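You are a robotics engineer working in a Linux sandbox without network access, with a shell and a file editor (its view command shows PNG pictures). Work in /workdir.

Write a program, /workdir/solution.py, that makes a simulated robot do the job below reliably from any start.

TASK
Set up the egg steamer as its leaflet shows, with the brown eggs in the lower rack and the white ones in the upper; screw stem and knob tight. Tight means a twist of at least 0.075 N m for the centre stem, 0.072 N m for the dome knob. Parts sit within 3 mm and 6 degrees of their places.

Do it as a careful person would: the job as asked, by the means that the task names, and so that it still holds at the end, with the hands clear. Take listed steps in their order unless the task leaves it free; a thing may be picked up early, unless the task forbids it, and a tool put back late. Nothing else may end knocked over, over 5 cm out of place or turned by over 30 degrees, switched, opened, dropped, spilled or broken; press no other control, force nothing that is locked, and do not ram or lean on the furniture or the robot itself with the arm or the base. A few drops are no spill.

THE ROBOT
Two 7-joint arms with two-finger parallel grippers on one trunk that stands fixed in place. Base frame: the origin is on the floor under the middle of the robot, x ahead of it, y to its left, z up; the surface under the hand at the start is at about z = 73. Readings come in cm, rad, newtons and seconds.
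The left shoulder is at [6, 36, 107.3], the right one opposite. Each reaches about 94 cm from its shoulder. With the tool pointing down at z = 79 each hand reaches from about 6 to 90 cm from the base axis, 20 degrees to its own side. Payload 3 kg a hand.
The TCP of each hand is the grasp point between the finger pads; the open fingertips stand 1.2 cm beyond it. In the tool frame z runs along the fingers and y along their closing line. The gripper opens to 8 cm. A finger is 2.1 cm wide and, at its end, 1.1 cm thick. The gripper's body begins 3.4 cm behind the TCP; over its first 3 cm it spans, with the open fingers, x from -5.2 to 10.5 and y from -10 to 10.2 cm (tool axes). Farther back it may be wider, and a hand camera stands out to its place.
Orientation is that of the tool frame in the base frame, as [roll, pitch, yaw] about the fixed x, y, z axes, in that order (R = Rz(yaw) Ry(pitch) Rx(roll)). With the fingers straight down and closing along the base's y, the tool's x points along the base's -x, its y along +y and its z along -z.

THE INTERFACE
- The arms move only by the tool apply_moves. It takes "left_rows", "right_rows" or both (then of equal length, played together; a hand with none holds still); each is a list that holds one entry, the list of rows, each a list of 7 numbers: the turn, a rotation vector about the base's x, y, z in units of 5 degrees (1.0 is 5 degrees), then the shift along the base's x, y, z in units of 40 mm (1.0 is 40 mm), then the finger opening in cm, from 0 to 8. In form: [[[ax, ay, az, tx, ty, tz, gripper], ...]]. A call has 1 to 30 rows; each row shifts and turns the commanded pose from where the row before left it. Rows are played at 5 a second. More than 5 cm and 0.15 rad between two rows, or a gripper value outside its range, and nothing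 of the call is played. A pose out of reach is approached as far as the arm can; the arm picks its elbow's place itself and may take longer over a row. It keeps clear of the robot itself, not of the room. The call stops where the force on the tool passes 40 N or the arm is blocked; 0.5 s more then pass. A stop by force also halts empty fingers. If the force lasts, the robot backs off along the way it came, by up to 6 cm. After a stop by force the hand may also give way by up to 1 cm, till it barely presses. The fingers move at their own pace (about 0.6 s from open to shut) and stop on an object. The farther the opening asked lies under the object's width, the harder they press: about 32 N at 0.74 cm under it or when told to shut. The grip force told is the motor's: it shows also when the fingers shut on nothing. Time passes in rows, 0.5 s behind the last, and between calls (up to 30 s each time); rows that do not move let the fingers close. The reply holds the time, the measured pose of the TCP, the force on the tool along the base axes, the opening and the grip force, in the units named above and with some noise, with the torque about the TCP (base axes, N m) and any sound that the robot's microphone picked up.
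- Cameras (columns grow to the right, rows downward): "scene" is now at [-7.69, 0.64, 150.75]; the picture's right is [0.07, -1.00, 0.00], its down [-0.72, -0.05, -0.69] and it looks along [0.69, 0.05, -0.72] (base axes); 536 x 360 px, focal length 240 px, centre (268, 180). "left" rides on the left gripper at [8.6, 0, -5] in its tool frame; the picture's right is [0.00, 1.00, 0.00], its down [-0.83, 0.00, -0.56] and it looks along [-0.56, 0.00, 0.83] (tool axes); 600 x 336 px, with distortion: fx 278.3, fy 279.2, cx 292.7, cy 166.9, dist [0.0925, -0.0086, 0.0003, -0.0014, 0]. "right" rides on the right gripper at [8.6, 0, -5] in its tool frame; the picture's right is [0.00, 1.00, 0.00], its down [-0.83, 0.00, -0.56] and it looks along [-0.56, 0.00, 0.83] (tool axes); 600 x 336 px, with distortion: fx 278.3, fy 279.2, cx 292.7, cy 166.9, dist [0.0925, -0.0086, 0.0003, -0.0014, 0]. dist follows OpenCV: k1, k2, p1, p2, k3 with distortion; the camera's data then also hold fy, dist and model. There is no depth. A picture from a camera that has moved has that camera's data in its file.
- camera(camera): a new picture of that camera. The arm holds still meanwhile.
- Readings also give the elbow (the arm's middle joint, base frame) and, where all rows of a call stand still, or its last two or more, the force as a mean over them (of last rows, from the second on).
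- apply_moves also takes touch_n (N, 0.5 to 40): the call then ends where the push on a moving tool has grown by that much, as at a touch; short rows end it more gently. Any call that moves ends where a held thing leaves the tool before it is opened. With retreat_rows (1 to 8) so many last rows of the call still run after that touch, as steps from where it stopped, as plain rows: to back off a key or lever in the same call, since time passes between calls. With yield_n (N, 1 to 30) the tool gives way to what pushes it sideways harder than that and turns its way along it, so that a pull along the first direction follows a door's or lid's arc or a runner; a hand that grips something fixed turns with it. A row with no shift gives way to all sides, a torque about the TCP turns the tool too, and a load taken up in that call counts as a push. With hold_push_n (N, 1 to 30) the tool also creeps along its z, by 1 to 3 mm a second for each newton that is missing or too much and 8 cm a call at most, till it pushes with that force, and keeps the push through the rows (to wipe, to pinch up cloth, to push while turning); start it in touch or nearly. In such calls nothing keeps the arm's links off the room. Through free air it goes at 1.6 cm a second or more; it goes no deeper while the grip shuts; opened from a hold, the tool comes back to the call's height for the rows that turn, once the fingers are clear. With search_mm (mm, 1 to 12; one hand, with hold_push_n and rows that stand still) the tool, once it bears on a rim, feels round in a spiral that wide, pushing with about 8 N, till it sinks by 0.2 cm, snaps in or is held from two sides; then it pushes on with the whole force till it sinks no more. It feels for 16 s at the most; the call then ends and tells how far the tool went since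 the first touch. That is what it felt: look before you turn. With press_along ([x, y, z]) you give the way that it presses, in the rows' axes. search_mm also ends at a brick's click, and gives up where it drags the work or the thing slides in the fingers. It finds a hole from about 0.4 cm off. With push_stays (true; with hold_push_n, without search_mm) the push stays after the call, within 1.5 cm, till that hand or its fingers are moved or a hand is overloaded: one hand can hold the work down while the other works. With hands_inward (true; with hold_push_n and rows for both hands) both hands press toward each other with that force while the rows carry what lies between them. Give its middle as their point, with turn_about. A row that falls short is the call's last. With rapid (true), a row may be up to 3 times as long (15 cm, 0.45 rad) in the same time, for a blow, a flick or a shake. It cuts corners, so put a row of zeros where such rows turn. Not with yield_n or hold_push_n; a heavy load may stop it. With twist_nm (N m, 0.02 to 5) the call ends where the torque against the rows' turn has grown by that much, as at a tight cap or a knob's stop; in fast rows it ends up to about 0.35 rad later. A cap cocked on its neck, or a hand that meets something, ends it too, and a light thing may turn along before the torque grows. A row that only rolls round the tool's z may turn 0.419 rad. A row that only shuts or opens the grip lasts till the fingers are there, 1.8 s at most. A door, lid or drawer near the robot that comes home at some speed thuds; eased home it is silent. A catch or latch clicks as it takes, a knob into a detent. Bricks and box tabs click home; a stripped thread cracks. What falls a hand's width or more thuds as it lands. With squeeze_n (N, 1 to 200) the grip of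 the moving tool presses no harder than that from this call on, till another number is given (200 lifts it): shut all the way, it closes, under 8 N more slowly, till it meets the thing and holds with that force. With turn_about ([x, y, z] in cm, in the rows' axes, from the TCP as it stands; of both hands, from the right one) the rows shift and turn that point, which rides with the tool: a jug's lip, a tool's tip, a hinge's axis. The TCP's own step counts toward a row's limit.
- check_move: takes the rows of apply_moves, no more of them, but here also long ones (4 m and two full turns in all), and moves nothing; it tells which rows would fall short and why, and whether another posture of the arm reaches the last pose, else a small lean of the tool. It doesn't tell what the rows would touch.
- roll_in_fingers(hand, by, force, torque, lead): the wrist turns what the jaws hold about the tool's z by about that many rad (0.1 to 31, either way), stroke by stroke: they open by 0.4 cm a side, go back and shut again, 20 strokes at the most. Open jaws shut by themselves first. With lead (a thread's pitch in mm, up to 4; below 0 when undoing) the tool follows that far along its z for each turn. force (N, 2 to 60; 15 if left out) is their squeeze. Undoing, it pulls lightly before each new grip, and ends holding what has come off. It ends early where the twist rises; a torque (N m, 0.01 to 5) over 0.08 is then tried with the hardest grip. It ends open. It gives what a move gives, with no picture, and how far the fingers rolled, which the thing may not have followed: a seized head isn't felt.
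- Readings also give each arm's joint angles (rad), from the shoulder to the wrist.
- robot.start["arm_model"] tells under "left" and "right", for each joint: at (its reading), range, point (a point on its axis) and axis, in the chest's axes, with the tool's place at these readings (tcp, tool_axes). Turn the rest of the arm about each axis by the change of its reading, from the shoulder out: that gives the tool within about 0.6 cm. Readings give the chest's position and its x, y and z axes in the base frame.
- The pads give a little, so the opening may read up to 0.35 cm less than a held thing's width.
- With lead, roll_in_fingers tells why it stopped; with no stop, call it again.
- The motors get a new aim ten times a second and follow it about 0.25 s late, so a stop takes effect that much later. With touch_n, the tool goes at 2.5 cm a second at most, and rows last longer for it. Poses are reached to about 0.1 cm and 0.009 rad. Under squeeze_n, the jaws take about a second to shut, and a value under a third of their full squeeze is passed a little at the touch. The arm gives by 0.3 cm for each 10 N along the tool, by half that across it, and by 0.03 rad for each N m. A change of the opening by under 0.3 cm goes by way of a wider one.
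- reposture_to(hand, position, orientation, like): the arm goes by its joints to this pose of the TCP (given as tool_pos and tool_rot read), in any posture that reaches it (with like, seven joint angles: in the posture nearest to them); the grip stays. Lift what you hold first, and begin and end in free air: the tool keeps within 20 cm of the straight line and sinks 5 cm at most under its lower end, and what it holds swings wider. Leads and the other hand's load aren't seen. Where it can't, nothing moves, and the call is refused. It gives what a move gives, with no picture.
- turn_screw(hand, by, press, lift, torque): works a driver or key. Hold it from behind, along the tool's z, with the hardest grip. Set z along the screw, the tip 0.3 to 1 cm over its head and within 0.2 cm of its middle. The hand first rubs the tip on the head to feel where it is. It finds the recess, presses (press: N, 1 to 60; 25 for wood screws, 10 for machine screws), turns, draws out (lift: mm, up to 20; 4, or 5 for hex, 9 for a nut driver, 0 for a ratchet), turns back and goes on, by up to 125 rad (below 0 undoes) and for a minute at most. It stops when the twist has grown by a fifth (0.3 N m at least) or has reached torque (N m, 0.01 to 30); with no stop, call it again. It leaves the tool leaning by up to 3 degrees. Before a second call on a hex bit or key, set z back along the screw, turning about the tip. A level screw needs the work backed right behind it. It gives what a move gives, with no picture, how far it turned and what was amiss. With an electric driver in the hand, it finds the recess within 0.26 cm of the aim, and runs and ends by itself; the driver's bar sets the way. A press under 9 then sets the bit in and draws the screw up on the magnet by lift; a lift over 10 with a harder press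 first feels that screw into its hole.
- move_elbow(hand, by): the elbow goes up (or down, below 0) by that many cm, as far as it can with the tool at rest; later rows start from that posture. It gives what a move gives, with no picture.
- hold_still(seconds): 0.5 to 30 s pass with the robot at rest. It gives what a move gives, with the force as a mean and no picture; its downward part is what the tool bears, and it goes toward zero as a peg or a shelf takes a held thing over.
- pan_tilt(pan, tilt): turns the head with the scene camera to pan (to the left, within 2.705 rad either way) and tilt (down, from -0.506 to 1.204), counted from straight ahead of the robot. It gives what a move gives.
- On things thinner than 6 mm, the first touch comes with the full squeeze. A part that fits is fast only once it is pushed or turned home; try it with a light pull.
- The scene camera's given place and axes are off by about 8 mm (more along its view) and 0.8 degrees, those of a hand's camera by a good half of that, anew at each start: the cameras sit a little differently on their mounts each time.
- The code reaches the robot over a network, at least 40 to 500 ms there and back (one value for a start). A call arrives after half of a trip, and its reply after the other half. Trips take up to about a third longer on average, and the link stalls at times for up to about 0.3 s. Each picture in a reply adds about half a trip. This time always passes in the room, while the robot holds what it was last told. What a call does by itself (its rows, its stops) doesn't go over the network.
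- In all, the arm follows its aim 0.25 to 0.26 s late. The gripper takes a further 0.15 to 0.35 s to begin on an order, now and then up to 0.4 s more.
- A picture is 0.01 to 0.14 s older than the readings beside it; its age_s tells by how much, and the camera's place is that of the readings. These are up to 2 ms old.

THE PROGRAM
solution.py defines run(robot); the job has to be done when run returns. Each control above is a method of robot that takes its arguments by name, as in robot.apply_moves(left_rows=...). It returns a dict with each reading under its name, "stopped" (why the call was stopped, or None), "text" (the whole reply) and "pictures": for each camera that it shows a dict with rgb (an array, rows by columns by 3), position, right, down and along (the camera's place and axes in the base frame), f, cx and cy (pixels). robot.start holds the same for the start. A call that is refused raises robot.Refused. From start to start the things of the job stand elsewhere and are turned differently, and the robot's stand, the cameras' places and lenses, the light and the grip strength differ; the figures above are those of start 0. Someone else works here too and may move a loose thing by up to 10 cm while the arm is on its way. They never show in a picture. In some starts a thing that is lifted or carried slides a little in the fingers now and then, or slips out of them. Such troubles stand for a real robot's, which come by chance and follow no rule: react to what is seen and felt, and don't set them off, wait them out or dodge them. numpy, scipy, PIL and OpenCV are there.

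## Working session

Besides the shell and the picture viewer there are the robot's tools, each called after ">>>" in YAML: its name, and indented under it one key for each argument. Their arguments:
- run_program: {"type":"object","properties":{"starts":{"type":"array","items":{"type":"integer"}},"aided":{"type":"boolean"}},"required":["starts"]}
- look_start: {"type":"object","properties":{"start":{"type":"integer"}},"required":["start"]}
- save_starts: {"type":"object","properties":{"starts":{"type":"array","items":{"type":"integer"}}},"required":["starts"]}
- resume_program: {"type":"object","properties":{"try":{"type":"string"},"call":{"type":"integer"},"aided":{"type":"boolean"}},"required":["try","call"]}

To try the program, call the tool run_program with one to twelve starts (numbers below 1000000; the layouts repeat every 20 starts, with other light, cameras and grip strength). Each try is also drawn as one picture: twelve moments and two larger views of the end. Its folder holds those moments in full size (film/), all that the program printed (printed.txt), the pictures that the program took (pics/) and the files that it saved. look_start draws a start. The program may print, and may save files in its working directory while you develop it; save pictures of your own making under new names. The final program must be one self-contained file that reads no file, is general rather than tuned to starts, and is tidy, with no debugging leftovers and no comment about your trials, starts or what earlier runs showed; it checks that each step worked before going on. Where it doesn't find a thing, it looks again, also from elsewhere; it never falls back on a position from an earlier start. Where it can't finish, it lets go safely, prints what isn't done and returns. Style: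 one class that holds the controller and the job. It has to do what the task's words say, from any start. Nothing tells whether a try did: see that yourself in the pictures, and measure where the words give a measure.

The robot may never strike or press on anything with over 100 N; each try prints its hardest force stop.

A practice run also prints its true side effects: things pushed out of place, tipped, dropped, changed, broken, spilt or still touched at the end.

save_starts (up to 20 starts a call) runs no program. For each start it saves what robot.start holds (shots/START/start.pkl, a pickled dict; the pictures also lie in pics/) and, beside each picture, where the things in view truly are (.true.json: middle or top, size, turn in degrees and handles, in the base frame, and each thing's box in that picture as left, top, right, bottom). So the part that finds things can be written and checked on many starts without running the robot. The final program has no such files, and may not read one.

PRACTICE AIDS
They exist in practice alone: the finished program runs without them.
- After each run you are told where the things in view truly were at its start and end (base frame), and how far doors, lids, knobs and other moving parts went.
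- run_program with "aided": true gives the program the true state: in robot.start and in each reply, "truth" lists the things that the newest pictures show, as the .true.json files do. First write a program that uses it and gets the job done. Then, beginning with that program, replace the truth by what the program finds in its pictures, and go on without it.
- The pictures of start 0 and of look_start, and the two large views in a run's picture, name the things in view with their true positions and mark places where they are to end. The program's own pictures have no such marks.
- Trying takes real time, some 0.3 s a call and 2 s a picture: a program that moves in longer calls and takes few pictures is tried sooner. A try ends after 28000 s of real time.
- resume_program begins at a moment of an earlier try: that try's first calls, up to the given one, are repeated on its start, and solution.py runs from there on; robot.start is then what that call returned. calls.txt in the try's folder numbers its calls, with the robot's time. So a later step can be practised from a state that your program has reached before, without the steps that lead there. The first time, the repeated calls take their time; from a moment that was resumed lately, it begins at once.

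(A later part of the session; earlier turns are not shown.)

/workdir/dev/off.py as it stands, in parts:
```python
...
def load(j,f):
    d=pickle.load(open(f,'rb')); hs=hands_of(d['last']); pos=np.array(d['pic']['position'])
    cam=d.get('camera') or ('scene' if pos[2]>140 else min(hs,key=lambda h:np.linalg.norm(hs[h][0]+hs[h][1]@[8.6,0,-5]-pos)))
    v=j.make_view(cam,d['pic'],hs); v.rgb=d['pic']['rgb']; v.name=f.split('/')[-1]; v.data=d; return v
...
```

```bash
cd /workdir; cat src/c_motion.py
```

```text
    # ------------------------------------------------------------------ moving

    def call(self, control, **arguments):
        """Use a control of the robot and keep its readings; a held part goes with the hand."""
        reply = getattr(self.robot, control)(**arguments)
        self.readings.update(reply)
        if self.grip:
            place, axes = self.pose(self.grip.hand)
            self.grip.part.pos, self.grip.part.rot = place + axes @ self.grip.pos, axes @ self.grip.rot
        return reply

    def pose(self, hand):
        return (np.array(self.readings[f'{hand}_tool_pos'], float),
                Rotation.from_euler('xyz', self.readings[f'{hand}_tool_rot']).as_matrix())

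    def width(self, hand):
        return self.readings[f'{hand}_width']

    def rows_along(self, hand, poses, step, swing):
        rows, last = [], self.pose(hand)
        for pose in poses:
            for place, axes in poses_between(last, pose, step, swing):
                rows.append([*(np.degrees(turn_of(axes @ last[1].T)) / 5), *((place - last[0]) / 4)])
                last = place, axes
        return rows

    def play(self, rows, still=0, **guards):
        """Play the rows of one hand or both. True if a guard ended them; any other stop is a setback."""
        count = max(map(len, rows.values())) + still
        padded = {hand: [[*map(float, row), self.openings[hand]] for row in own + [[0] * 6] * (count - len(own))]
                  for hand, own in rows.items()}
        for first in range(0, count, 30):
            reply = self.call('apply_moves', **guards,
                              **{f'{hand}_rows': [own[first:first + 30]] for hand, own in padded.items()})
            if self.grip and self.width(self.grip.hand) < self.grip.width - 0.4:
                raise RuntimeError(f'the {self.grip.part.kind} has left the fingers')
            if reply['stopped'] and 'touch_n' not in guards and 'twist_nm' not in guards:
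                raise RuntimeError(reply['stopped'])
            if reply['stopped']:
                return True
        return False

    def move(self, hand, *poses, step=4.0, swing=0.13, still=0, **guards):
        """Go through the poses. True if a guard ended the move before the last one."""
        stopped = self.play({hand: self.rows_along(hand, poses, step, swing)}, still, **guards)
        if not stopped and np.linalg.norm(self.pose(hand)[0] - poses[-1][0]) > 1.0:
            raise RuntimeError(f'the {hand} hand does not reach {np.round(poses[-1][0])}')
        return stopped

    def shift(self, hand, vector, **options):
        place, axes = self.pose(hand)
        return self.move(hand, (place + vector, axes), **options)

    def trim(self, hand, pose, tolerance=0.06):
        """Take out what a move has left of its error."""
        for _ in range(3):
            place, axes = self.pose(hand)
            if np.linalg.norm(pose[0] - place) + 10 * np.linalg.norm(turn_of(pose[1] @ axes.T)) < tolerance + 0.04:
                return
            self.move(hand, pose, step=0.5, swing=0.03, still=1)

    def set_fingers(self, hand, opening, **guards):
        self.openings[hand] = float(opening)
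        self.play({hand: []}, still=1, **guards)

    def look(self, hand):
        picture = self.call('camera', camera=hand)['pictures'][hand]
        return self.make_view(hand, picture, {each: (*self.pose(each), self.width(each)) for each in SIDE})

    def viewpoint(self, hand, target, distance, yaw, lean):
        """The tool pose from which the hand's camera looks at target."""
        picture, axes = self.robot.start['pictures'][hand], tool_axes(yaw, lean)
        carry = axes @ Rotation.from_euler('xyz', self.robot.start[f'{hand}_tool_rot']).as_matrix().T
        mount = np.subtract(picture['position'], self.robot.start[f'{hand}_tool_pos'])
        return target - carry @ (mount + distance * np.array(picture['along'])), axes

    def obstacles(self, *without):
        return np.concatenate([np.zeros((0, 3))] + [surface(part.kind) @ part.rot.T + part.pos
                                                    for part in apart_from(self.parts, *without)])

    def clearance(self, pose, opening, points, grip=None):
        """Least distance from the points to a hand at that pose, and to what it grips."""
        points = points[(level_distance(points.T, pose[0][:, None]) < 22) & (points[:, 2] > pose[0][2] - 17)]
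        gap = gap_to_boxes(points[points[:, 2] > pose[0][2] - 9], pose,
                           np.concatenate([HAND_BOXES, finger_boxes(opening)]))
        if grip:
            shape = surface(grip.part.kind)
            gap = min(gap, gap_to_boxes(points, (pose[0] + pose[1] @ grip.pos, pose[1] @ grip.rot),
                                        np.array([[shape.min(axis=0), shape.max(axis=0)]])))
        return gap

    def travel(self, hand, goal, still=1):
        """Go to a pose by the lowest way that keeps the hand and its load clear of the parts."""
        start = self.pose(hand)
        grip = self.grip if self.grip and self.grip.hand == hand else None
        points = self.obstacles(grip and grip.part)
        opening = self.width(hand) if grip else max(self.width(hand), self.openings[hand])
        ends = [(pose[0], self.clearance(pose, opening, points, grip) - 0.3) for pose in (start, goal)]

        def is_free(route):
            return all(self.clearance(pose, opening, points, grip)
                       > min(2.0, *(gap + 0.15 * np.linalg.norm(pose[0] - end) for end, gap in ends))
                       for leg in zip([start] + route, route) for pose in poses_between(*leg, 2.5, 0.2))

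        for height in np.arange(min(start[0][2], goal[0][2]), self.floor + 40, 3.0):
            route = [(np.append(place[:2], max(place[2], height)), axes) for place, axes in (start, goal)] + [goal]
            route = [pose for before, pose in zip([start] + route, route)
                     if np.linalg.norm(pose[0] - before[0]) + np.linalg.norm(pose[1] - before[1]) > 1e-3] or [goal]
            if is_free(route):
                break
        self.move(hand, *route, step=3.0 if grip else 4.5, swing=0.11 if grip else 0.14, still=still)

    def park(self, hand):
        """Take an empty hand out of the way, and bring its arm back to the posture of the start."""
        pose = np.array([56.0, 46.0 * SIDE[hand], self.floor + 27]), tool_axes(0)
        if np.linalg.norm(self.pose(hand)[0] - pose[0]) > 2:
            self.travel(hand, pose, still=0)
        if self.is_twisted(hand):
            self.call('reposture_to', hand=hand, position=self.readings[f'{hand}_tool_pos'],
                      orientation=self.readings[f'{hand}_tool_rot'], like=self.postures[hand])

    def is_twisted(self, hand):
        return np.abs(np.subtract(self.readings[f'{hand}_joint angles'], self.postures[hand])[[0, 2]]).min() > 0.8

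    def look_at(self, hand, target, distance, yaw, lean):
        self.travel(hand, self.viewpoint(hand, target, distance, yaw, lean), still=2)
        return self.look(hand)
```

```bash
cd /workdir; cat src/d_job.py; cat dev/tail_dev.py dev/f1.py dev/mk.sh
```

```text
    # ------------------------------------------------------------------ finding

    def survey(self):
        """Look over the table with both hands' cameras, calibrate them and find every part."""
        views = []
        for reach, side, distance in ((64, 20, 34), (60, 24, 40), (70, 16, 38)):
            own = {hand: [] for hand in SIDE}
            for yaw, lean, farther in ((0, -10, 4), (-25, -10, 0), (-55, -15, -2), (-20, -34, -1), (55, -15, -2),
                                       (25, 5, 0)):
                self.play({hand: self.rows_along(hand, [self.viewpoint(
                    hand, np.array([reach, side * sign, self.floor + 1]), distance + farther, yaw, lean)], 4.5, 0.14)
                    for hand, sign in SIDE.items()}, still=2)
                for hand in SIDE:
                    own[hand].append(self.look(hand))
            marks = [self.calibrate(own[hand]) for hand in SIDE]
            views += own['left'] + own['right']
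            if all(marks) and self.take_stock(views, sum(marks, [])):
                return
        raise RuntimeError('not all parts were found')

    def take_stock(self, views, marks):
        """List the parts round the large ones that are known already. True if all are there."""
        self.floor = np.median([mark.pos[2] for mark in marks])
        self.parts = []
        for mark in sorted(marks, key=lambda mark: -mark.share * mark.sighted):
            if all(level_distance(mark.pos, part.pos) > 8 for part in self.parts):
                self.parts.append(mark)
        for kind, (count, _, rise) in STOCK.items():
            places = np.array([part.pos[:2] for part in self.parts])
            near = (places.min(axis=0) + places.max(axis=0)) / 2, np.ptp(places, axis=0) / 2 + 7
            for centre, half in (near, (WORK_CENTRE, WORK_HALF)):
                if len(self.all_of(kind)) < count:
                    self.parts += self.identify(views, kind, self.parts, count - len(self.all_of(kind)), centre, half)
            if len(self.all_of(kind)) < count:
                return False
            for part in self.all_of(kind):
                part.pos[2] = self.floor + rise
        groups = [([part], (0.3, 0.3, 0.005, 0.01, 0.01, 3 * (part.kind == 'rack'))) for part in self.parts]
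        self.parts += [new_part('holder' if part.kind == 'stem' else 'cup', [*part.pos[:2], self.floor])
                       for part in self.parts if STOCK[part.kind][2]]
        self.fit(views, groups, self.parts, reaches=(3, 2, 2), calibrate=True)
        self.base = self.all_of('base')[0]
        self.base.placed = True
        return True

    def all_of(self, kind):
        return [part for part in self.parts if part.kind == kind]

    def steamer(self):
        """The base with all that has been put on it."""
        return [self.base] + [part for part in apart_from(self.parts, self.base) if part.placed]

    def on_axis(self, height):
        return self.base.pos + height * UP

    def hand_for(self, part):
        return 'left' if part.pos[1] > self.base.pos[1] else 'right'

    def is_still_there(self, view, part):
        trial = Record(**vars(part))
        self.fit([view], [([trial], (0.3, 0.3, 0.1, 0.1, 0.1, 2 * (part.kind == 'rack')))],
                 apart_from(self.parts, part), reaches=(7, 4, 2.5))
        self.note('there', part, trial)
        return trial.share > 0.45 and np.linalg.norm(trial.pos - part.pos) < 0.4 and self.colour_fits([view], trial)

    def find_again(self, hand, part):
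        """Look from several sides for a part that is not where it was, and measure it anew."""
        others, views = apart_from(self.parts, part), []
        self.park(OTHER[hand])
        self.openings[hand] = 8.0
        target = np.append(np.clip(part.pos[:2], np.subtract(WORK_CENTRE, WORK_HALF) + 14,
                                   np.add(WORK_CENTRE, WORK_HALF) - 14), self.floor + 2)
        for distance, half in ((32, (14, 14)), (42, (25, 36))):
            views += [self.look_at(hand, target, distance, yaw - 15 * SIDE[hand], lean)
                      for yaw, lean in ((-45, -12), (0, -28), (45, -12))]
            found = self.identify(views, part.kind, others, 1, target[:2], half)
            if found:
                part.pos, part.rot = found[0].pos, found[0].rot
                return
        raise RuntimeError(f'the {part.kind} is not to be seen')

    # ------------------------------------------------------------------ handling

    def grip_pose(self, part, yaw, side):
        style = GRIPS[part.kind]
        axes = tool_axes(yaw, style.lean)
        if part.kind not in EGG_TONES:
            axes = righting(part.rot[:, 2]).T @ axes
        place = part.pos + style.height * part.rot[:, 2] + (part.kind == 'riser') * side * RISER_RADIUS * axes[:, 1]
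        return backed_off((place, axes), style.back)

    def choose_grip(self, hand, part, yaw):
        """The grip near that yaw which leaves the hand the most room."""
        points, opening = self.obstacles(part), GRIPS[part.kind].opening

        def merit(change):
            pose = self.grip_pose(part, yaw + change, SIDE[hand])
            room = min(self.clearance(backed_off(pose, distance), opening, points) for distance in (0, 3, 6))
            return min(room, 1.5) - abs(change) / 200

        return self.grip_pose(part, yaw + max(range(-60, 61, 10), key=merit), SIDE[hand])

    def fetch(self, hand, part, yaw):
        """Pick a part up, after a last look at it from close by."""
        if self.grip:
            return
        style, other = GRIPS[part.kind], self.pose(OTHER[hand])[0]
        if level_distance(other, part.pos) < 30 or level_distance(other, self.base.pos) < 17:
            self.park(OTHER[hand])
        if self.is_twisted(hand):
            self.park(hand)
        for _ in range(3):
            pose = self.choose_grip(hand, part, yaw)
            self.openings[hand] = style.opening
            self.travel(hand, backed_off(pose, 6), still=2)
            if self.is_still_there(self.look(hand), part):
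                break
            self.find_again(hand, part)
        else:
            raise RuntimeError(f'the {part.kind} is not seen from close by')
        if self.move(hand, pose, step=0.5, still=1, touch_n=4):
            raise RuntimeError(f'the hand met something on its way to the {part.kind}')
        self.trim(hand, pose)
        self.set_fingers(hand, 0, squeeze_n=style.squeeze)
        if abs(self.width(hand) - style.width) > 0.4:
            raise RuntimeError(f'the fingers did not shut on the {part.kind}')
        place, axes = self.pose(hand)
        self.grip = Record(hand=hand, part=part, width=self.width(hand), source=(place, axes),
                           pos=(part.pos - place) @ axes, rot=axes.T @ part.rot)
        self.grip.pos[1] -= (pose[0] - place) @ axes[:, 1]
        part.placed = False
        self.shift(hand, style.lift * UP, step=1.0)

    def carry_pose(self, foot, yaw, tilt=0.0):
        """The pose that stands the held part at foot, with the hand heading yaw and both tipped back by tilt."""
        axes = self.pose(self.grip.hand)[1]
        axes = righting(axes @ self.grip.rot[:, 2]) @ axes
        axes = about_z(yaw) @ turn([0, -np.radians(tilt), 0]) @ about_z(-yaw_of(axes)) @ axes
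        return foot - axes @ self.grip.pos, axes

    def watch(self, hand, height):
        """Stand an empty hand where its camera sees the steamer's axis at that height from the side."""
        self.openings[hand] = 8.0
        self.travel(hand, self.viewpoint(hand, self.on_axis(height), 34, -65 * SIDE[hand], 25))

    def measure_load(self, cameras, sway=0.01):
        """Measure how the held part sits in the fingers and where the steamer is under it."""
        grip = self.grip
        views = [self.look(camera) for camera in cameras]
        groups = [([grip.part], (0.3, 0.3, 0.3, sway, sway, 3 * (grip.part.kind == 'rack'))),
                  (self.steamer(), (0.2, 0.2, 0.01, 0.01, 0.01, 0.01))]
        before = Record(**vars(grip.part))
        self.fit(views, groups, self.parts, reaches=(12, 8, 5, 3, 2, 2))
        self.note('load', before, grip.part)
        place, axes = self.pose(grip.hand)
        grip.pos, grip.rot = (grip.part.pos - place) @ axes, axes.T @ grip.part.rot

    def aim(self, cameras, pose, sway=0.01):
        """Bring the held part to where pose() wants it, correcting by what the cameras see."""
        hand = self.grip.hand
        for _ in range(3):
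            self.measure_load(cameras, sway)
            place, axes = self.pose(hand)
            wanted = pose()
            self.trim(hand, wanted, 0.03)
            if np.linalg.norm(wanted[0] - place) < 0.4 and np.linalg.norm(turn_of(wanted[1] @ axes.T)) < 0.04:
                return

    def lower(self, height, step, force=3.0):
        """Lower the held part's foot to that height over the base's foot. True if it touched on the way."""
        touched = self.shift(self.grip.hand, (height - self.load_height()) * UP, step=step, touch_n=force)
        self.note('lower', height, touched)
        return touched

    def load_height(self):
        return self.grip.part.pos[2] - self.base.pos[2]

    def thread_on(self, above, past):
        """Lower the held part from one height to another; where it stands on an edge, try a little beside."""
        hand = self.grip.hand
        aimed = self.pose(hand)
        hops = [radius * heading(angle) for radius, count in ((0.0, 1), (0.18, 6), (0.36, 10))
                for angle in np.arange(count) * 360 / count]
        for hop in hops:
            if hop.any():
                self.shift(hand, (above - self.load_height()) * UP, step=0.4)
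                self.trim(hand, (np.append((aimed[0] + hop)[:2], self.pose(hand)[0][2]), aimed[1]), 0.0)
            if not self.lower(past - 0.1, 0.12) or self.load_height() < past:
                return
        raise RuntimeError(f'the {self.grip.part.kind} does not go on')

    def seat(self, height, slack, force=3.0):
        """Set the held part down where it should come to rest at that height."""
        if self.load_height() > height + 1.0:
            self.lower(height + 0.6, 0.4, 2 * force)
        self.lower(height - slack, 0.12, force)
        if self.load_height() > height + slack:
            raise RuntimeError(f'the {self.grip.part.kind} stands {self.load_height() - height:.1f} cm high')

    def let_go(self, opening=None):
        grip, self.grip = self.grip, None
        self.set_fingers(grip.hand, opening or GRIPS[grip.part.kind].opening)
        self.shift(grip.hand, 1.0 * UP, step=0.5)
        self.move(grip.hand, backed_off(self.pose(grip.hand), 5), step=1.5, still=2)

    def inspect(self, views, part, foot, sway):
        """Measure a part that has been put in. It is placed if it stands upright at foot."""
        part.pos, part.rot = foot.copy(), about_z(yaw_of(part.rot))
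        self.fit(views, [([part], (0.3, 0.3, 0.3, sway, sway, 3 * (part.kind == 'rack'))),
                         (apart_from(self.steamer(), part), (0.2, 0.2, 0.01, 0.01, 0.01, 0.01))],
                 self.parts, reaches=(9, 6, 4, 2.5, 2))
        self.note('inspect', foot, part)

    # ------------------------------------------------------------------ screwing

    def roll(self, hand, degrees, rate, **guards):
        """Turn the tool about its own z (above 0 tightens), rate degrees a row. True if a guard ended it."""
        count = int(np.ceil(abs(degrees) / rate))
        row = [*(self.pose(hand)[1][:, 2] * degrees / count / 5), 0, 0, 0]
        return self.play({hand: [row] * count}, **guards)

    def twist(self, hand, samples):
        """The torque (N m) against tightening, as the mean of several readings."""
        total = 0.0
        for _ in range(samples):
            total += self.call('hold_still', seconds=0.5)[f'{hand}_moment'][2]
        return total / samples

    def screw(self, squeeze, firm, torque):
        """Screw the held part home with a light grip that slips before harm is done, then tighten it."""
        grip = self.grip
        hand, part = grip.hand, grip.part
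        self.set_fingers(hand, 0, squeeze_n=squeeze)
        self.roll(hand, yaw_of(self.pose(hand)[1]) - 60, 23.5)
        self.lower(self.load_height() - 0.3, 0.08, 2.0)
        stopped = self.roll(hand, 240, 12, twist_nm=0.06)
        self.note('first', stopped, 0)
        height = self.load_height()
        if not self.shift(hand, 0.4 * UP, step=0.06, touch_n=2):
            raise RuntimeError(f'the thread of the {part.kind} has not taken')
        self.note('pull', height, 0)
        self.shift(hand, (height - self.load_height() - 0.05) * UP, step=0.2)
        self.grip = None
        for stroke in range(14):
            self.set_fingers(hand, grip.width + 1.0)
            self.roll(hand, 60 * np.floor((yaw_of(self.pose(hand)[1]) - 62) / 60 + 1), 23.5)
            part.pos[2] -= 0.067
            self.trim(hand, (self.on_axis(part.pos[2] - self.base.pos[2] + GRIPS[part.kind].height),
                             tool_axes(yaw_of(self.pose(hand)[1]))), 0.03)
            self.set_fingers(hand, 0, squeeze_n=squeeze)
            self.note('grip', stroke, 0)
            stopped = self.roll(hand, 240, 20, twist_nm=0.05)
            self.note('stroke', stroke, stopped)
            if stopped:
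                break
        self.note('twist', self.twist(hand, 4), 0)
        self.set_fingers(hand, grip.width + 1.0)
        self.roll(hand, 60 * np.floor((yaw_of(self.pose(hand)[1]) - 62) / 60 + 1), 23.5)
        self.note('zero', self.twist(hand, 4), 0)
        self.set_fingers(hand, 0, squeeze_n=firm)
        self.note('closed', self.twist(hand, 4), 0)
        for _ in range(12):
            stopped = self.roll(hand, 30, 1.0, twist_nm=torque)
            self.note('slow', self.twist(hand, 4), stopped)
            if stopped:
                break
        self.grip = grip
        self.grip.pos = (part.pos - self.pose(hand)[0]) @ self.pose(hand)[1]

    # ------------------------------------------------------------------ the leaflet's steps

    def fit_stem(self):
        stem = self.all_of('stem')[0]
        hand = self.hand_for(stem)
        cameras, yaw = (hand, OTHER[hand]), -30 * SIDE[hand]
        self.fetch(hand, stem, yaw)
        self.travel(hand, self.carry_pose(self.on_axis(STUD_TOP + 2.5), yaw))
        self.move(hand, self.carry_pose(self.on_axis(STUD_TOP + 0.7), yaw), step=1.0)
        self.watch(OTHER[hand], 9)
        self.aim(cameras, lambda: self.carry_pose(self.on_axis(STUD_TOP + 0.5), yaw), sway=2)
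        self.thread_on(STUD_TOP + 0.3, STUD_TOP - 0.35)
        self.seat(STEM_SEAT + 0.4, 0.3)
        self.screw(12, 25, 0.12)
        self.let_go()
        self.inspect([self.look(camera) for camera in cameras], stem, self.on_axis(STEM_SEAT), 1)
        stem.placed = True

    def fit_rack(self, height):
        rack = min((part for part in self.all_of('rack') if not part.placed), key=lambda part: part.pos[0])
        hand = self.hand_for(rack)
        cameras, usual = (hand, OTHER[hand]), -45 * SIDE[hand]
        self.fetch(hand, rack, usual - wrap(yaw_of(self.base.rot) - yaw_of(rack.rot), 90) / 2)

        def above(foot):
            turned = yaw_of(rack.rot) - yaw_of(self.pose(hand)[1])
            return self.carry_pose(self.on_axis(foot), usual + wrap(yaw_of(self.base.rot) - turned - usual, 90))

        self.travel(hand, above(STEM_TOP + 1.5))
        self.watch(OTHER[hand], 18)
        self.aim(cameras, lambda: above(STEM_TOP + 0.6), sway=3)
        self.thread_on(STEM_TOP + 0.3, STEM_TOP - 0.6)
        self.lower(STEM_SHOULDER + 0.2, 0.4, 6)
        self.thread_on(STEM_SHOULDER + 0.2, STEM_SHOULDER - 1.2)
        self.seat(height, 0.3)
        self.let_go()
        self.inspect([self.look(camera) for camera in cameras], rack, self.on_axis(height), 2)
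        rack.placed = True

    def fit_egg(self, egg, rack, nest, hand, yaw):
        def above(rise):
            return self.carry_pose(rack.pos + rack.rot[:, :2] @ nest + (rise - EGG_SINK) * UP, yaw)

        self.park(OTHER[hand])
        self.fetch(hand, egg, -45 * SIDE[hand])
        self.travel(hand, backed_off(above(2.5), 4), still=0)
        self.move(hand, above(2.5), above(1.5), step=1.2, still=2)
        self.aim([hand], lambda: above(1.0))
        self.seat(rack.pos[2] - self.base.pos[2] - EGG_SINK, 0.4, force=2.0)
        self.let_go()
        egg.placed = True

    def fill_rack(self, kind):
        rack = max((part for part in self.all_of('rack') if part.placed), key=lambda part: part.pos[2])
        nests = sorted(NESTS, key=lambda nest: (rack.rot[:, :2] @ nest)[1])
        for hand, pair in (('right', nests[:2]), ('left', nests[2:])):
            for nest in sorted(pair, key=lambda nest: -(rack.rot[:, :2] @ nest)[0]):
                out = rack.rot[:, :2] @ nest
                yaw = SIDE[hand] * max(np.degrees(np.arctan2(abs(out[1]), out[0])) - 180, -115)
                shoulder = np.array([0, 36 * SIDE[hand], 0]) * (1 if hand == 'left' else -1)
                waiting = [part for part in self.all_of(kind) if not part.placed]
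                egg = (min if hand == 'left' else max)(waiting, key=lambda part: level_distance(part.pos, shoulder))
                self.fit_egg(egg, rack, nest, hand, yaw)
        views = [self.look_at('left', rack.pos + 2 * UP, 26, yaw, 5) for yaw in (-75, -10, 50)]
        for egg in self.all_of(kind):
            self.inspect(views, egg, egg.pos, 6)

    def fit_riser(self):
        riser = self.all_of('riser')[0]
        hand = self.hand_for(riser)
        cameras, yaw = (hand, OTHER[hand]), wrap(yaw_of(self.base.rot), 90)
        self.fetch(hand, riser, -30 * SIDE[hand])

        def tipped(rise, tilt):
            offset = RISER_RADIUS * ((np.cos(np.radians(tilt)) - 1) * heading(yaw) + np.sin(np.radians(tilt)) * UP)
            return self.carry_pose(self.on_axis(LEDGE + rise) + offset, yaw, tilt)

        self.travel(hand, self.carry_pose(self.on_axis(STEM_TOP + 4), yaw))
        self.watch(OTHER[hand], 18)
        self.move(hand, self.carry_pose(self.on_axis(STEM_TOP - 5), yaw), step=2.0, still=2)
        self.measure_load(cameras, sway=8)
        stem = surface('stem') + self.all_of('stem')[0].pos
        tilt = next((tilt for tilt in range(6, 18) if self.clearance(tipped(0, tilt), 1, stem) > 0.3), 18)
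        self.note('tilt', tilt, 0)
        self.move(hand, tipped(8, tilt), step=1.5, swing=0.05, still=2)
        self.aim(cameras, lambda: tipped(6, tilt), sway=3)
        self.move(hand, tipped(1.5, tilt), step=0.4, still=2, touch_n=3)
        self.aim(cameras, lambda: tipped(1.0, tilt), sway=2)
        self.lower(self.load_height() - 1.3, 0.1, 2.0)
        self.measure_load(cameras, sway=2)
        self.let_go()
        self.inspect([self.look(camera) for camera in cameras], riser, self.on_axis(LEDGE), 3)
        riser.placed = True

    def fit_dome(self):
        dome = self.all_of('dome')[0]
        hand = self.hand_for(dome)
        cameras, yaw = (hand, OTHER[hand]), -30 * SIDE[hand]
        entry = STEM_TOP - 7.1
        self.fetch(hand, dome, yaw)
        self.travel(hand, self.carry_pose(self.on_axis(STEM_TOP + 2.5), yaw))
        self.watch(OTHER[hand], 20)
        self.move(hand, self.carry_pose(self.on_axis(entry + 3.5), yaw), step=1.5, still=2)
        self.aim(cameras, lambda: self.carry_pose(self.on_axis(entry + 0.6), yaw))
        self.thread_on(entry + 0.4, entry - 0.6)
        self.seat(UPPER_SEAT, 0.3)
        self.let_go()
        self.inspect([self.look(camera) for camera in cameras], dome, self.on_axis(UPPER_SEAT), 0.01)
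        dome.placed = True

    def fit_knob(self):
        knob = self.all_of('knob')[0]
        hand = self.hand_for(knob)
        cameras, yaw = (hand, OTHER[hand]), -30 * SIDE[hand]
        self.fetch(hand, knob, yaw)
        self.travel(hand, self.carry_pose(self.on_axis(STEM_TOP + 2.5), yaw))
        self.move(hand, self.carry_pose(self.on_axis(STEM_TOP + 0.8), yaw), step=1.0)
        self.watch(OTHER[hand], 20)
        self.aim(cameras, lambda: self.carry_pose(self.on_axis(STEM_TOP + 0.5), yaw))
        self.lower(STEM_TOP - 0.6, 0.08)
        self.screw(6, 15, 0.12)
        self.let_go()
        self.inspect([self.look(camera) for camera in cameras], knob, self.on_axis(KNOB_SEAT), 0.01)
        knob.placed = True

    def orient_base(self):
        hand = 'left'
        self.openings[hand] = 8.0
        yaw = self.read_base_yaw([self.look_at(hand, self.on_axis(4), 30, -10, 15)])
        self.note('yaw', yaw, 0)
        if yaw is not None:
            self.base.rot = about_z(yaw)

    def note(self, *_):
        pass


import pickle, time, os
KIND={'steamer base':'base','egg rack':'rack','brown egg':'brown','white egg':'white','riser ring':'riser','steamer dome':'dome','centre stem':'stem','dome knob':'knob'}
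def r2(x,n=2): return np.round(np.array(x,float),n).tolist()
class Dev(SteamerJob):
    n=0; ncall=0; save=True; truth={}; hard=0
    def call(self, control, **a):
        r=super().call(control, **a); self.ncall+=1
        if control=='camera':
            self.n+=1
            if r.get('truth'): self.truth=r['truth']
            keep={k:v for k,v in self.readings.items() if k not in('pictures','truth','arm_model')}
            if self.save: pickle.dump(dict(pic=r['pictures'][a['camera']],camera=a['camera'],truth=r.get('truth'),last=keep,mounts=self.mounts,parts=[dict(vars(p)) for p in self.parts],floor=self.floor),open(f'v{self.n:03d}.pkl','wb'))
        else:
            ex=[x for x in r['text'].split('\n') if not x.startswith(('left_','right_','chest','head','clock')) and 'joints allow' not in x and 'as much as was asked' not in x]
            if ex: print('   !',self.ncall,control,[x[:200] for x in ex])
        return r
    def true(self,p):
        T=[t for t in self.truth if KIND.get(t['name'])==p.kind]
        if not T: return ''
        c=p.pos+p.rot[:,2]*{'base':2.85,'rack':3.2,'riser':3.55,'dome':4.15,'stem':8.05,'knob':1.0}.get(p.kind,2.8)
        t=min(T,key=lambda t:np.linalg.norm(t['centre']-c))
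        return f"err{r2(c-t['centre'],1)} T(tilt {t['tilt']} yaw {t['yaw']+90:.0f} foot {t['foot_top_z'][0]})"
    def note(self,tag,a,b):
        h=self.grip.hand if self.grip else self.lasthand if hasattr(self,'lasthand') else 'left'; self.lasthand=h
        head=f"[{self.ncall} v{self.n} t{self.readings['clock']:.0f}] {tag}"
        if tag in('there','load'):
            print(head,b.kind,'d',r2(b.pos-a.pos),'tilt %.1f yaw %.0f sh %.2f/%d'%(tilt_of(b.rot),yaw_of(b.rot),b.share,b.sighted),self.true(b),'| base',r2(self.base.pos) if tag=='load' else self.true(a),'%.2f'%getattr(self.base,'share',0) if tag=='load' else '')
        elif tag=='inspect':
            print(head,b.kind,'d',r2(b.pos-a),'tilt %.1f yaw %.0f sh %.2f/%d'%(tilt_of(b.rot),yaw_of(b.rot),b.share,b.sighted),self.true(b),'| base',r2(self.base.pos),self.true(self.base))
        else:
            R=self.readings
            print(head,None if a is None else r2(a,3),b,'h %.2f'%self.load_height() if self.grip else '','p',R[h+'_tool_pos'],'yaw %.0f'%yaw_of(self.pose(h)[1]),'F',R[h+'_force'],'Mz',R[h+'_moment'][2],'w',R[h+'_width'],R[h+'_finger_force'])
    def mark(self,name):
        print(f'=== {name} done at call {self.ncall} t {self.readings["clock"]} cpu {time.process_time():.0f} q',r2(self.readings['left_joint angles'],1),r2(self.readings['right_joint angles'],1))
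        pickle.dump(dict(mounts=self.mounts,parts=[dict(vars(p)) for p in self.parts],floor=self.floor,postures=self.postures,ncall=self.ncall,n=self.n),open(f'state_{name}.pkl','wb'))
    def restore(self,path):
        d=pickle.load(open(path,'rb')) if isinstance(path,str) else path
        self.mounts,self.floor,self.postures,self.ncall,self.n=d['mounts'],d['floor'],d['postures'],d['ncall'],d['n']
        self.parts=[Record(**p) for p in d['parts']]; self.base=self.all_of('base')[0]
def run(robot):
    j=Dev(robot)
    j.survey(); j.mark('survey'); print(j.mounts,j.floor,[(p.kind,r2(p.pos)) for p in j.parts[:15]])
    j.fit_stem(); j.orient_base(); j.mark('stem')
    j.fit_rack(LEDGE); j.mark('rack1')
    j.fill_rack('brown'); j.mark('brown')
#!/bin/bash
# mk.sh EXP : dev build ; mk.sh final : final build
cd /workdir
if [ "$1" = final ]; then cat src/[a-z]_*.py > solution.py; else cat src/[a-y]_*.py dev/tail_dev.py $1 > solution.py; fi
python -c "import ast;ast.parse(open('/workdir/solution.py').read())" && wc -l solution.py
```

```bash
cd /workdir; python - <<'E'
import pickle
s=pickle.load(open('shots/0/start.pkl','rb'))
print([k for k in s])
m=s['arm_model']; print(type(m), m.keys())
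for h in('left','right'):
    print(h, m[h].keys() if isinstance(m[h],dict) else len(m[h]))
    print(m[h])
E
sed -n 30,60p runs/020_start5/calls.txt | cut -c1-220
```

```text
['stopped', 'text', 'clock', 'left_tool_pos', 'left_tool_rot', 'left_force', 'left_moment', 'left_width', 'left_finger_force', 'left_joint angles', 'left_elbow', 'right_tool_pos', 'right_tool_rot', 'right_force', 'right_moment', 'right_width', 'right_finger_force', 'right_joint angles', 'right_elbow', 'chest position', 'chest axes', 'head pan, tilt', 'pictures', 'arm_model']
<class 'dict'> dict_keys(['left', 'right'])
left dict_keys(['at', 'range', 'point', 'axis', 'slides', 'tcp', 'tool_axes'])
{'at': [0.09163, -0.04346, 0.12915, 2.1581, 0.00646, 1.0266, 0.21729], 'range': [[-2.86234, 2.86234], [-1.72788, 1.72788], [-2.86234, 2.86234], [0.10472, 3.03687], [-2.86234, 2.86234], [-0.57596, 3.12414], [-3.64774, 2.07694]], 'point': [[6.0, 36.0, 0.0], [6.0, 36.0, 0.0], [4.64, 36.13, 31.57], [12.68, 34.32, 31.93], [48.92, 26.26, 19.1], [48.92, 26.26, 19.1], [57.51, 24.36, 8.4]], 'axis': [[0.0, 0.0, -1.0], [0.0915, 0.9958, 0.0], [0.0432, -0.004, -0.9991], [0.2189, 0.9757, 0.0056], [-0.8354, 0.1845, 0.5177], [0.2157, 0.9765, 0.0001], [-0.0001, -0.0001, 1.0]], 'slides': [False, False, False, False, False, False, False], 'tcp': [57.51, 24.37, -1.6], 'tool_axes': [[-1.0, 0.0001, -0.0001], [0.0001, 1.0, 0.0001], [0.0001, 0.0001, -1.0]]}
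right dict_keys(['at', 'range', 'point', 'axis', 'slides', 'tcp', 'tool_axes'])
{'at': [0.23719, -0.14382, 0.10664, 2.37103, 0.01937, 0.91368, 0.33109], 'range': [[-2.86234, 2.86234], [-1.72788, 1.72788], [-2.86234, 2.86234], [0.10472, 3.03687], [-2.86234, 2.86234], [-0.57596, 3.12414], [-3.64774, 2.07694]], 'point': [[6.0, -36.0, 0.0], [6.0, -36.0, 0.0], [1.6, -37.06, 31.27], [9.28, -34.3, 32.45], [42.75, -22.63, 15.52], [42.75, -22.63, 15.52], [51.07, -19.77, 4.82]], 'axis': [[0.0, 0.0, 1.0], [-0.235, 0.972, 0.0], [-0.1393, -0.0337, 0.9897], [-0.3361, 0.9417, -0.0153], [0.7487, 0.2574, -0.6109], [-0.325, 0.9457, 0.0], [0.0, 0.0, -1.0]], 'slides': [False, False, False, False, False, False, False], 'tcp': [51.07, -19.77, -5.18], 'tool_axes': [[-1.0, 0.0, 0.0], [0.0, 1.0, 0.0], [0.0, 0.0, -1.0]]}
30 51.4 s apply_moves
31 52.5 s apply_moves
32 53.6 s apply_moves
33 56.1 s apply_moves
34 57.3 s apply_moves
35 58.7 s apply_moves
36 60.7 s apply_moves
37 61.7 s apply_moves
38 66.5 s apply_moves
39 68.3 s apply_moves
40 69.2 s apply_moves
41 70.4 s apply_moves
42 73.3 s apply_moves
43 74.3 s apply_moves
44 75.4 s apply_moves
45 76.5 s apply_moves
46 78.1 s apply_moves
47 82.3 s apply_moves
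48 83.6 s apply_moves
49 86.5 s apply_moves
50 87.5 s apply_moves
51 88.5 s apply_moves
52 89.7 s apply_moves
53 91.7 s apply_moves
54 95.9 s apply_moves
55 98.0 s apply_moves
56 100.9 s apply_moves
57 102.0 s apply_moves
58 103.0 s apply_moves
59 104.0 s apply_moves
60 106.4 s apply_moves
```

```bash
cd /workdir; ls runs; grep -n -i -B1 -A14 "roll" runs/018_start*/printed.txt | cut -c1-260 | head -70; grep -n roll runs/018_start*/calls.txt; grep -n -B1 roll runs/006_start0/calls.txt; grep -i "roll" runs/006_start0/printed.txt | cut -c1-400
```

```text
002_start15
003_start0
004_start0
005_start0
006_start0
007_start0
008_start0
009_start0
010_start0
011_start0
012_start0
013_start1
013_start10
013_start11
013_start12
013_start2
013_start3
013_start4
013_start5
013_start6
013_start7
013_start8
013_start9
014_start0
015_start12
015_start3
015_start5
016_start5
017_start0
018_start0
019_start1
019_start15
019_start2
019_start4
019_start7
019_start9
020_start5
41-    T dome knob [69.0, 4.5, 95.7] yaw -90.0 tilt 0 [94.7, 96.7]
42:roll_in_fingers l t 627.2 p [68.98, 4.5, 96.12] dr [0. 0. 0.] F [-0.2, -0.8, -0.1] M [-0.01, 0.01, -0.03] w 4.9 0.1 q [-2.2 -0.7  2.5  1.5  0.4  1.1 -0.6]  ['fingers rolled: 6.65', 'strokes: 4']
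43-.45
44-right_finger_force: 0.1
45-right_joint angles: [0.585, -0.073, -0.243, 2.239, 0.353, 0.686, -0.834]
46-right_elbow: [11.94, -34.52, 139.42]
47-chest position: [-0.0, -0.01, 107.3]
48-chest axes: [[1.0, 0.0, 0.0], [0.0, 1.0, 0.0], [0.0, 0.0, 1.0]]
49-head pan, tilt: [0.073, 0.81]
50:fingers rolled: 6.65
51-strokes: 4
52-    T steamer base [69.0, 4.5, 77.0] yaw -90.0 tilt 0 [74.2, 79.9]
53-    T centre stem [69.0, 4.5, 86.9] yaw -83.0 tilt 0 [78.8, 94.9]
54-    T dome knob [69.0, 4.5, 95.4] yaw -111.0 tilt 0 [94.4, 96.4]
55:roll_in_fingers l t 689.1 p [68.97, 4.43, 96.15] dr [0. 0. 0.] F [0.2, 0.4, -0.2] M [0.02, -0.03, -0.01] w 4.79 0.1 q [-2.2 -0.7  2.6  1.5  0.4  1.1 -3.4]  ['fingers rolled: 8.046', 'strokes: 5']
56-45
57-right_finger_force: 0.0
58-right_joint angles: [0.585, -0.073, -0.241, 2.239, 0.353, 0.686, -0.834]
59-right_elbow: [11.94, -34.52, 139.42]
60-chest position: [-0.0, -0.01, 107.3]
61-chest axes: [[1.0, 0.0, 0.0], [0.0, 1.0, 0.0], [0.0, 0.0, 1.0]]
62-head pan, tilt: [0.073, 0.81]
63:fingers rolled: 8.046
64-strokes: 5
65-    T steamer base [69.0, 4.5, 77.0] yaw -90.0 tilt 0 [74.2, 79.9]
66-    T centre stem [69.0, 4.5, 86.9] yaw -83.0 tilt 0 [78.8, 94.9]
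67-    T dome knob [69.0, 4.5, 95.3] yaw 149.0 tilt 0 [94.3, 96.2]
68:roll_in_fingers l t 693.0 p [68.99, 4.47, 96.15] dr [0. 0. 0.] F [0.3, -0.5, -0.2] M [-0.02, 0.0, 0.01] w 3.04 13.0 q [-2.2 -0.7  2.6  1.5  0.4  1.1 -3.4] the wrist has no room to roll ['fingers rolled: 0.0', 'strokes: 0']
69-t angles: [0.585, -0.073, -0.241, 2.239, 0.353, 0.686, -0.834]
70-right_elbow: [11.94, -34.52, 139.42]
71-chest position: [-0.0, -0.01, 107.3]
72-chest axes: [[1.0, 0.0, 0.0], [0.0, 1.0, 0.0], [0.0, 0.0, 1.0]]
73-head pan, tilt: [0.073, 0.81]
74:fingers rolled: 0.0
75-strokes: 0
76:stopped: the wrist has no room to roll
77-    T steamer base [69.0, 4.5, 77.0] yaw -90.0 tilt 0 [74.2, 79.9]
78-    T centre stem [69.0, 4.5, 86.9] yaw -83.0 tilt 0 [78.8, 94.9]
79-    T dome knob [69.0, 4.5, 95.3] yaw 149.0 tilt 0 [94.3, 96.2]
80- l t 695.2 p [68.99, 4.47, 96.15] dr [0. 0. 0.] F [-1.1, -0.9, -0.2] M [-0.02, 0.01, -0.02] w 5.0 0.1 q [-2.2 -0.7  2.6  1.5  0.4  1.1 -3.4]  
81- l t 696.4 p [69.07, 4.51, 102.03] dr [0. 0. 0.] F [-0.4, 0.2, 0.2] M [0.0, 0.0, -0.05] w 5.0 0.0 q [-2.2 -0.6  2.5  1.4  0.4  1.2 -3.4]  
18:18 88.7 s roll_in_fingers
20:20 123.9 s roll_in_fingers
22:22 136.1 s roll_in_fingers
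302:302 627.2 s roll_in_fingers
304:304 689.1 s roll_in_fingers
306:306 693.0 s roll_in_fingers
17-17 25.7 s camera
18:18 88.7 s roll_in_fingers
19-19 89.0 s camera
20:20 123.9 s roll_in_fingers
21-21 124.2 s camera
22:22 136.4 s roll_in_fingers
roll_in_fingers l t 88.7 p [69.03, 4.5, 92.18] dr [0. 0. 0.] F [0.1, -1.1, -0.4] M [-0.01, -0.02, 0.02] w 2.19 0.1 q [-0.1  0.8  0.8  1.5 -0.6  1.1 -3.4]  ['fingers rolled: 19.897', 'strokes: 7']
roll_in_fingers l t 123.9 p [69.01, 4.5, 92.08] dr [0. 0. 0.] F [-0.5, 0.2, 0.2] M [-0.02, 0.02, 0.02] w 2.19 0.0 q [ 0.1  0.7  0.4  1.5 -0.3  1.  -1.6] the twist at the wrist rose to the torque asked for ['fingers rolled: 5.009', 'strokes: 4', 'stopped: the twist at the wrist rose to the torque asked for']
roll_in_fingers l t 136.4 p [68.99, 4.49, 92.07] dr [0. 0. 0.] F [-0.3, -0.7, 0.3] M [0.0, -0.02, 0.02] w 2.19 0.1 q [ 0.1  0.7  0.5  1.5 -0.3  1.  -1.7] the twist at the wrist rose to the torque asked for ['fingers rolled: 0.035', 'strokes: 2', 'stopped: the twist at the wrist rose to the torque asked for']
```

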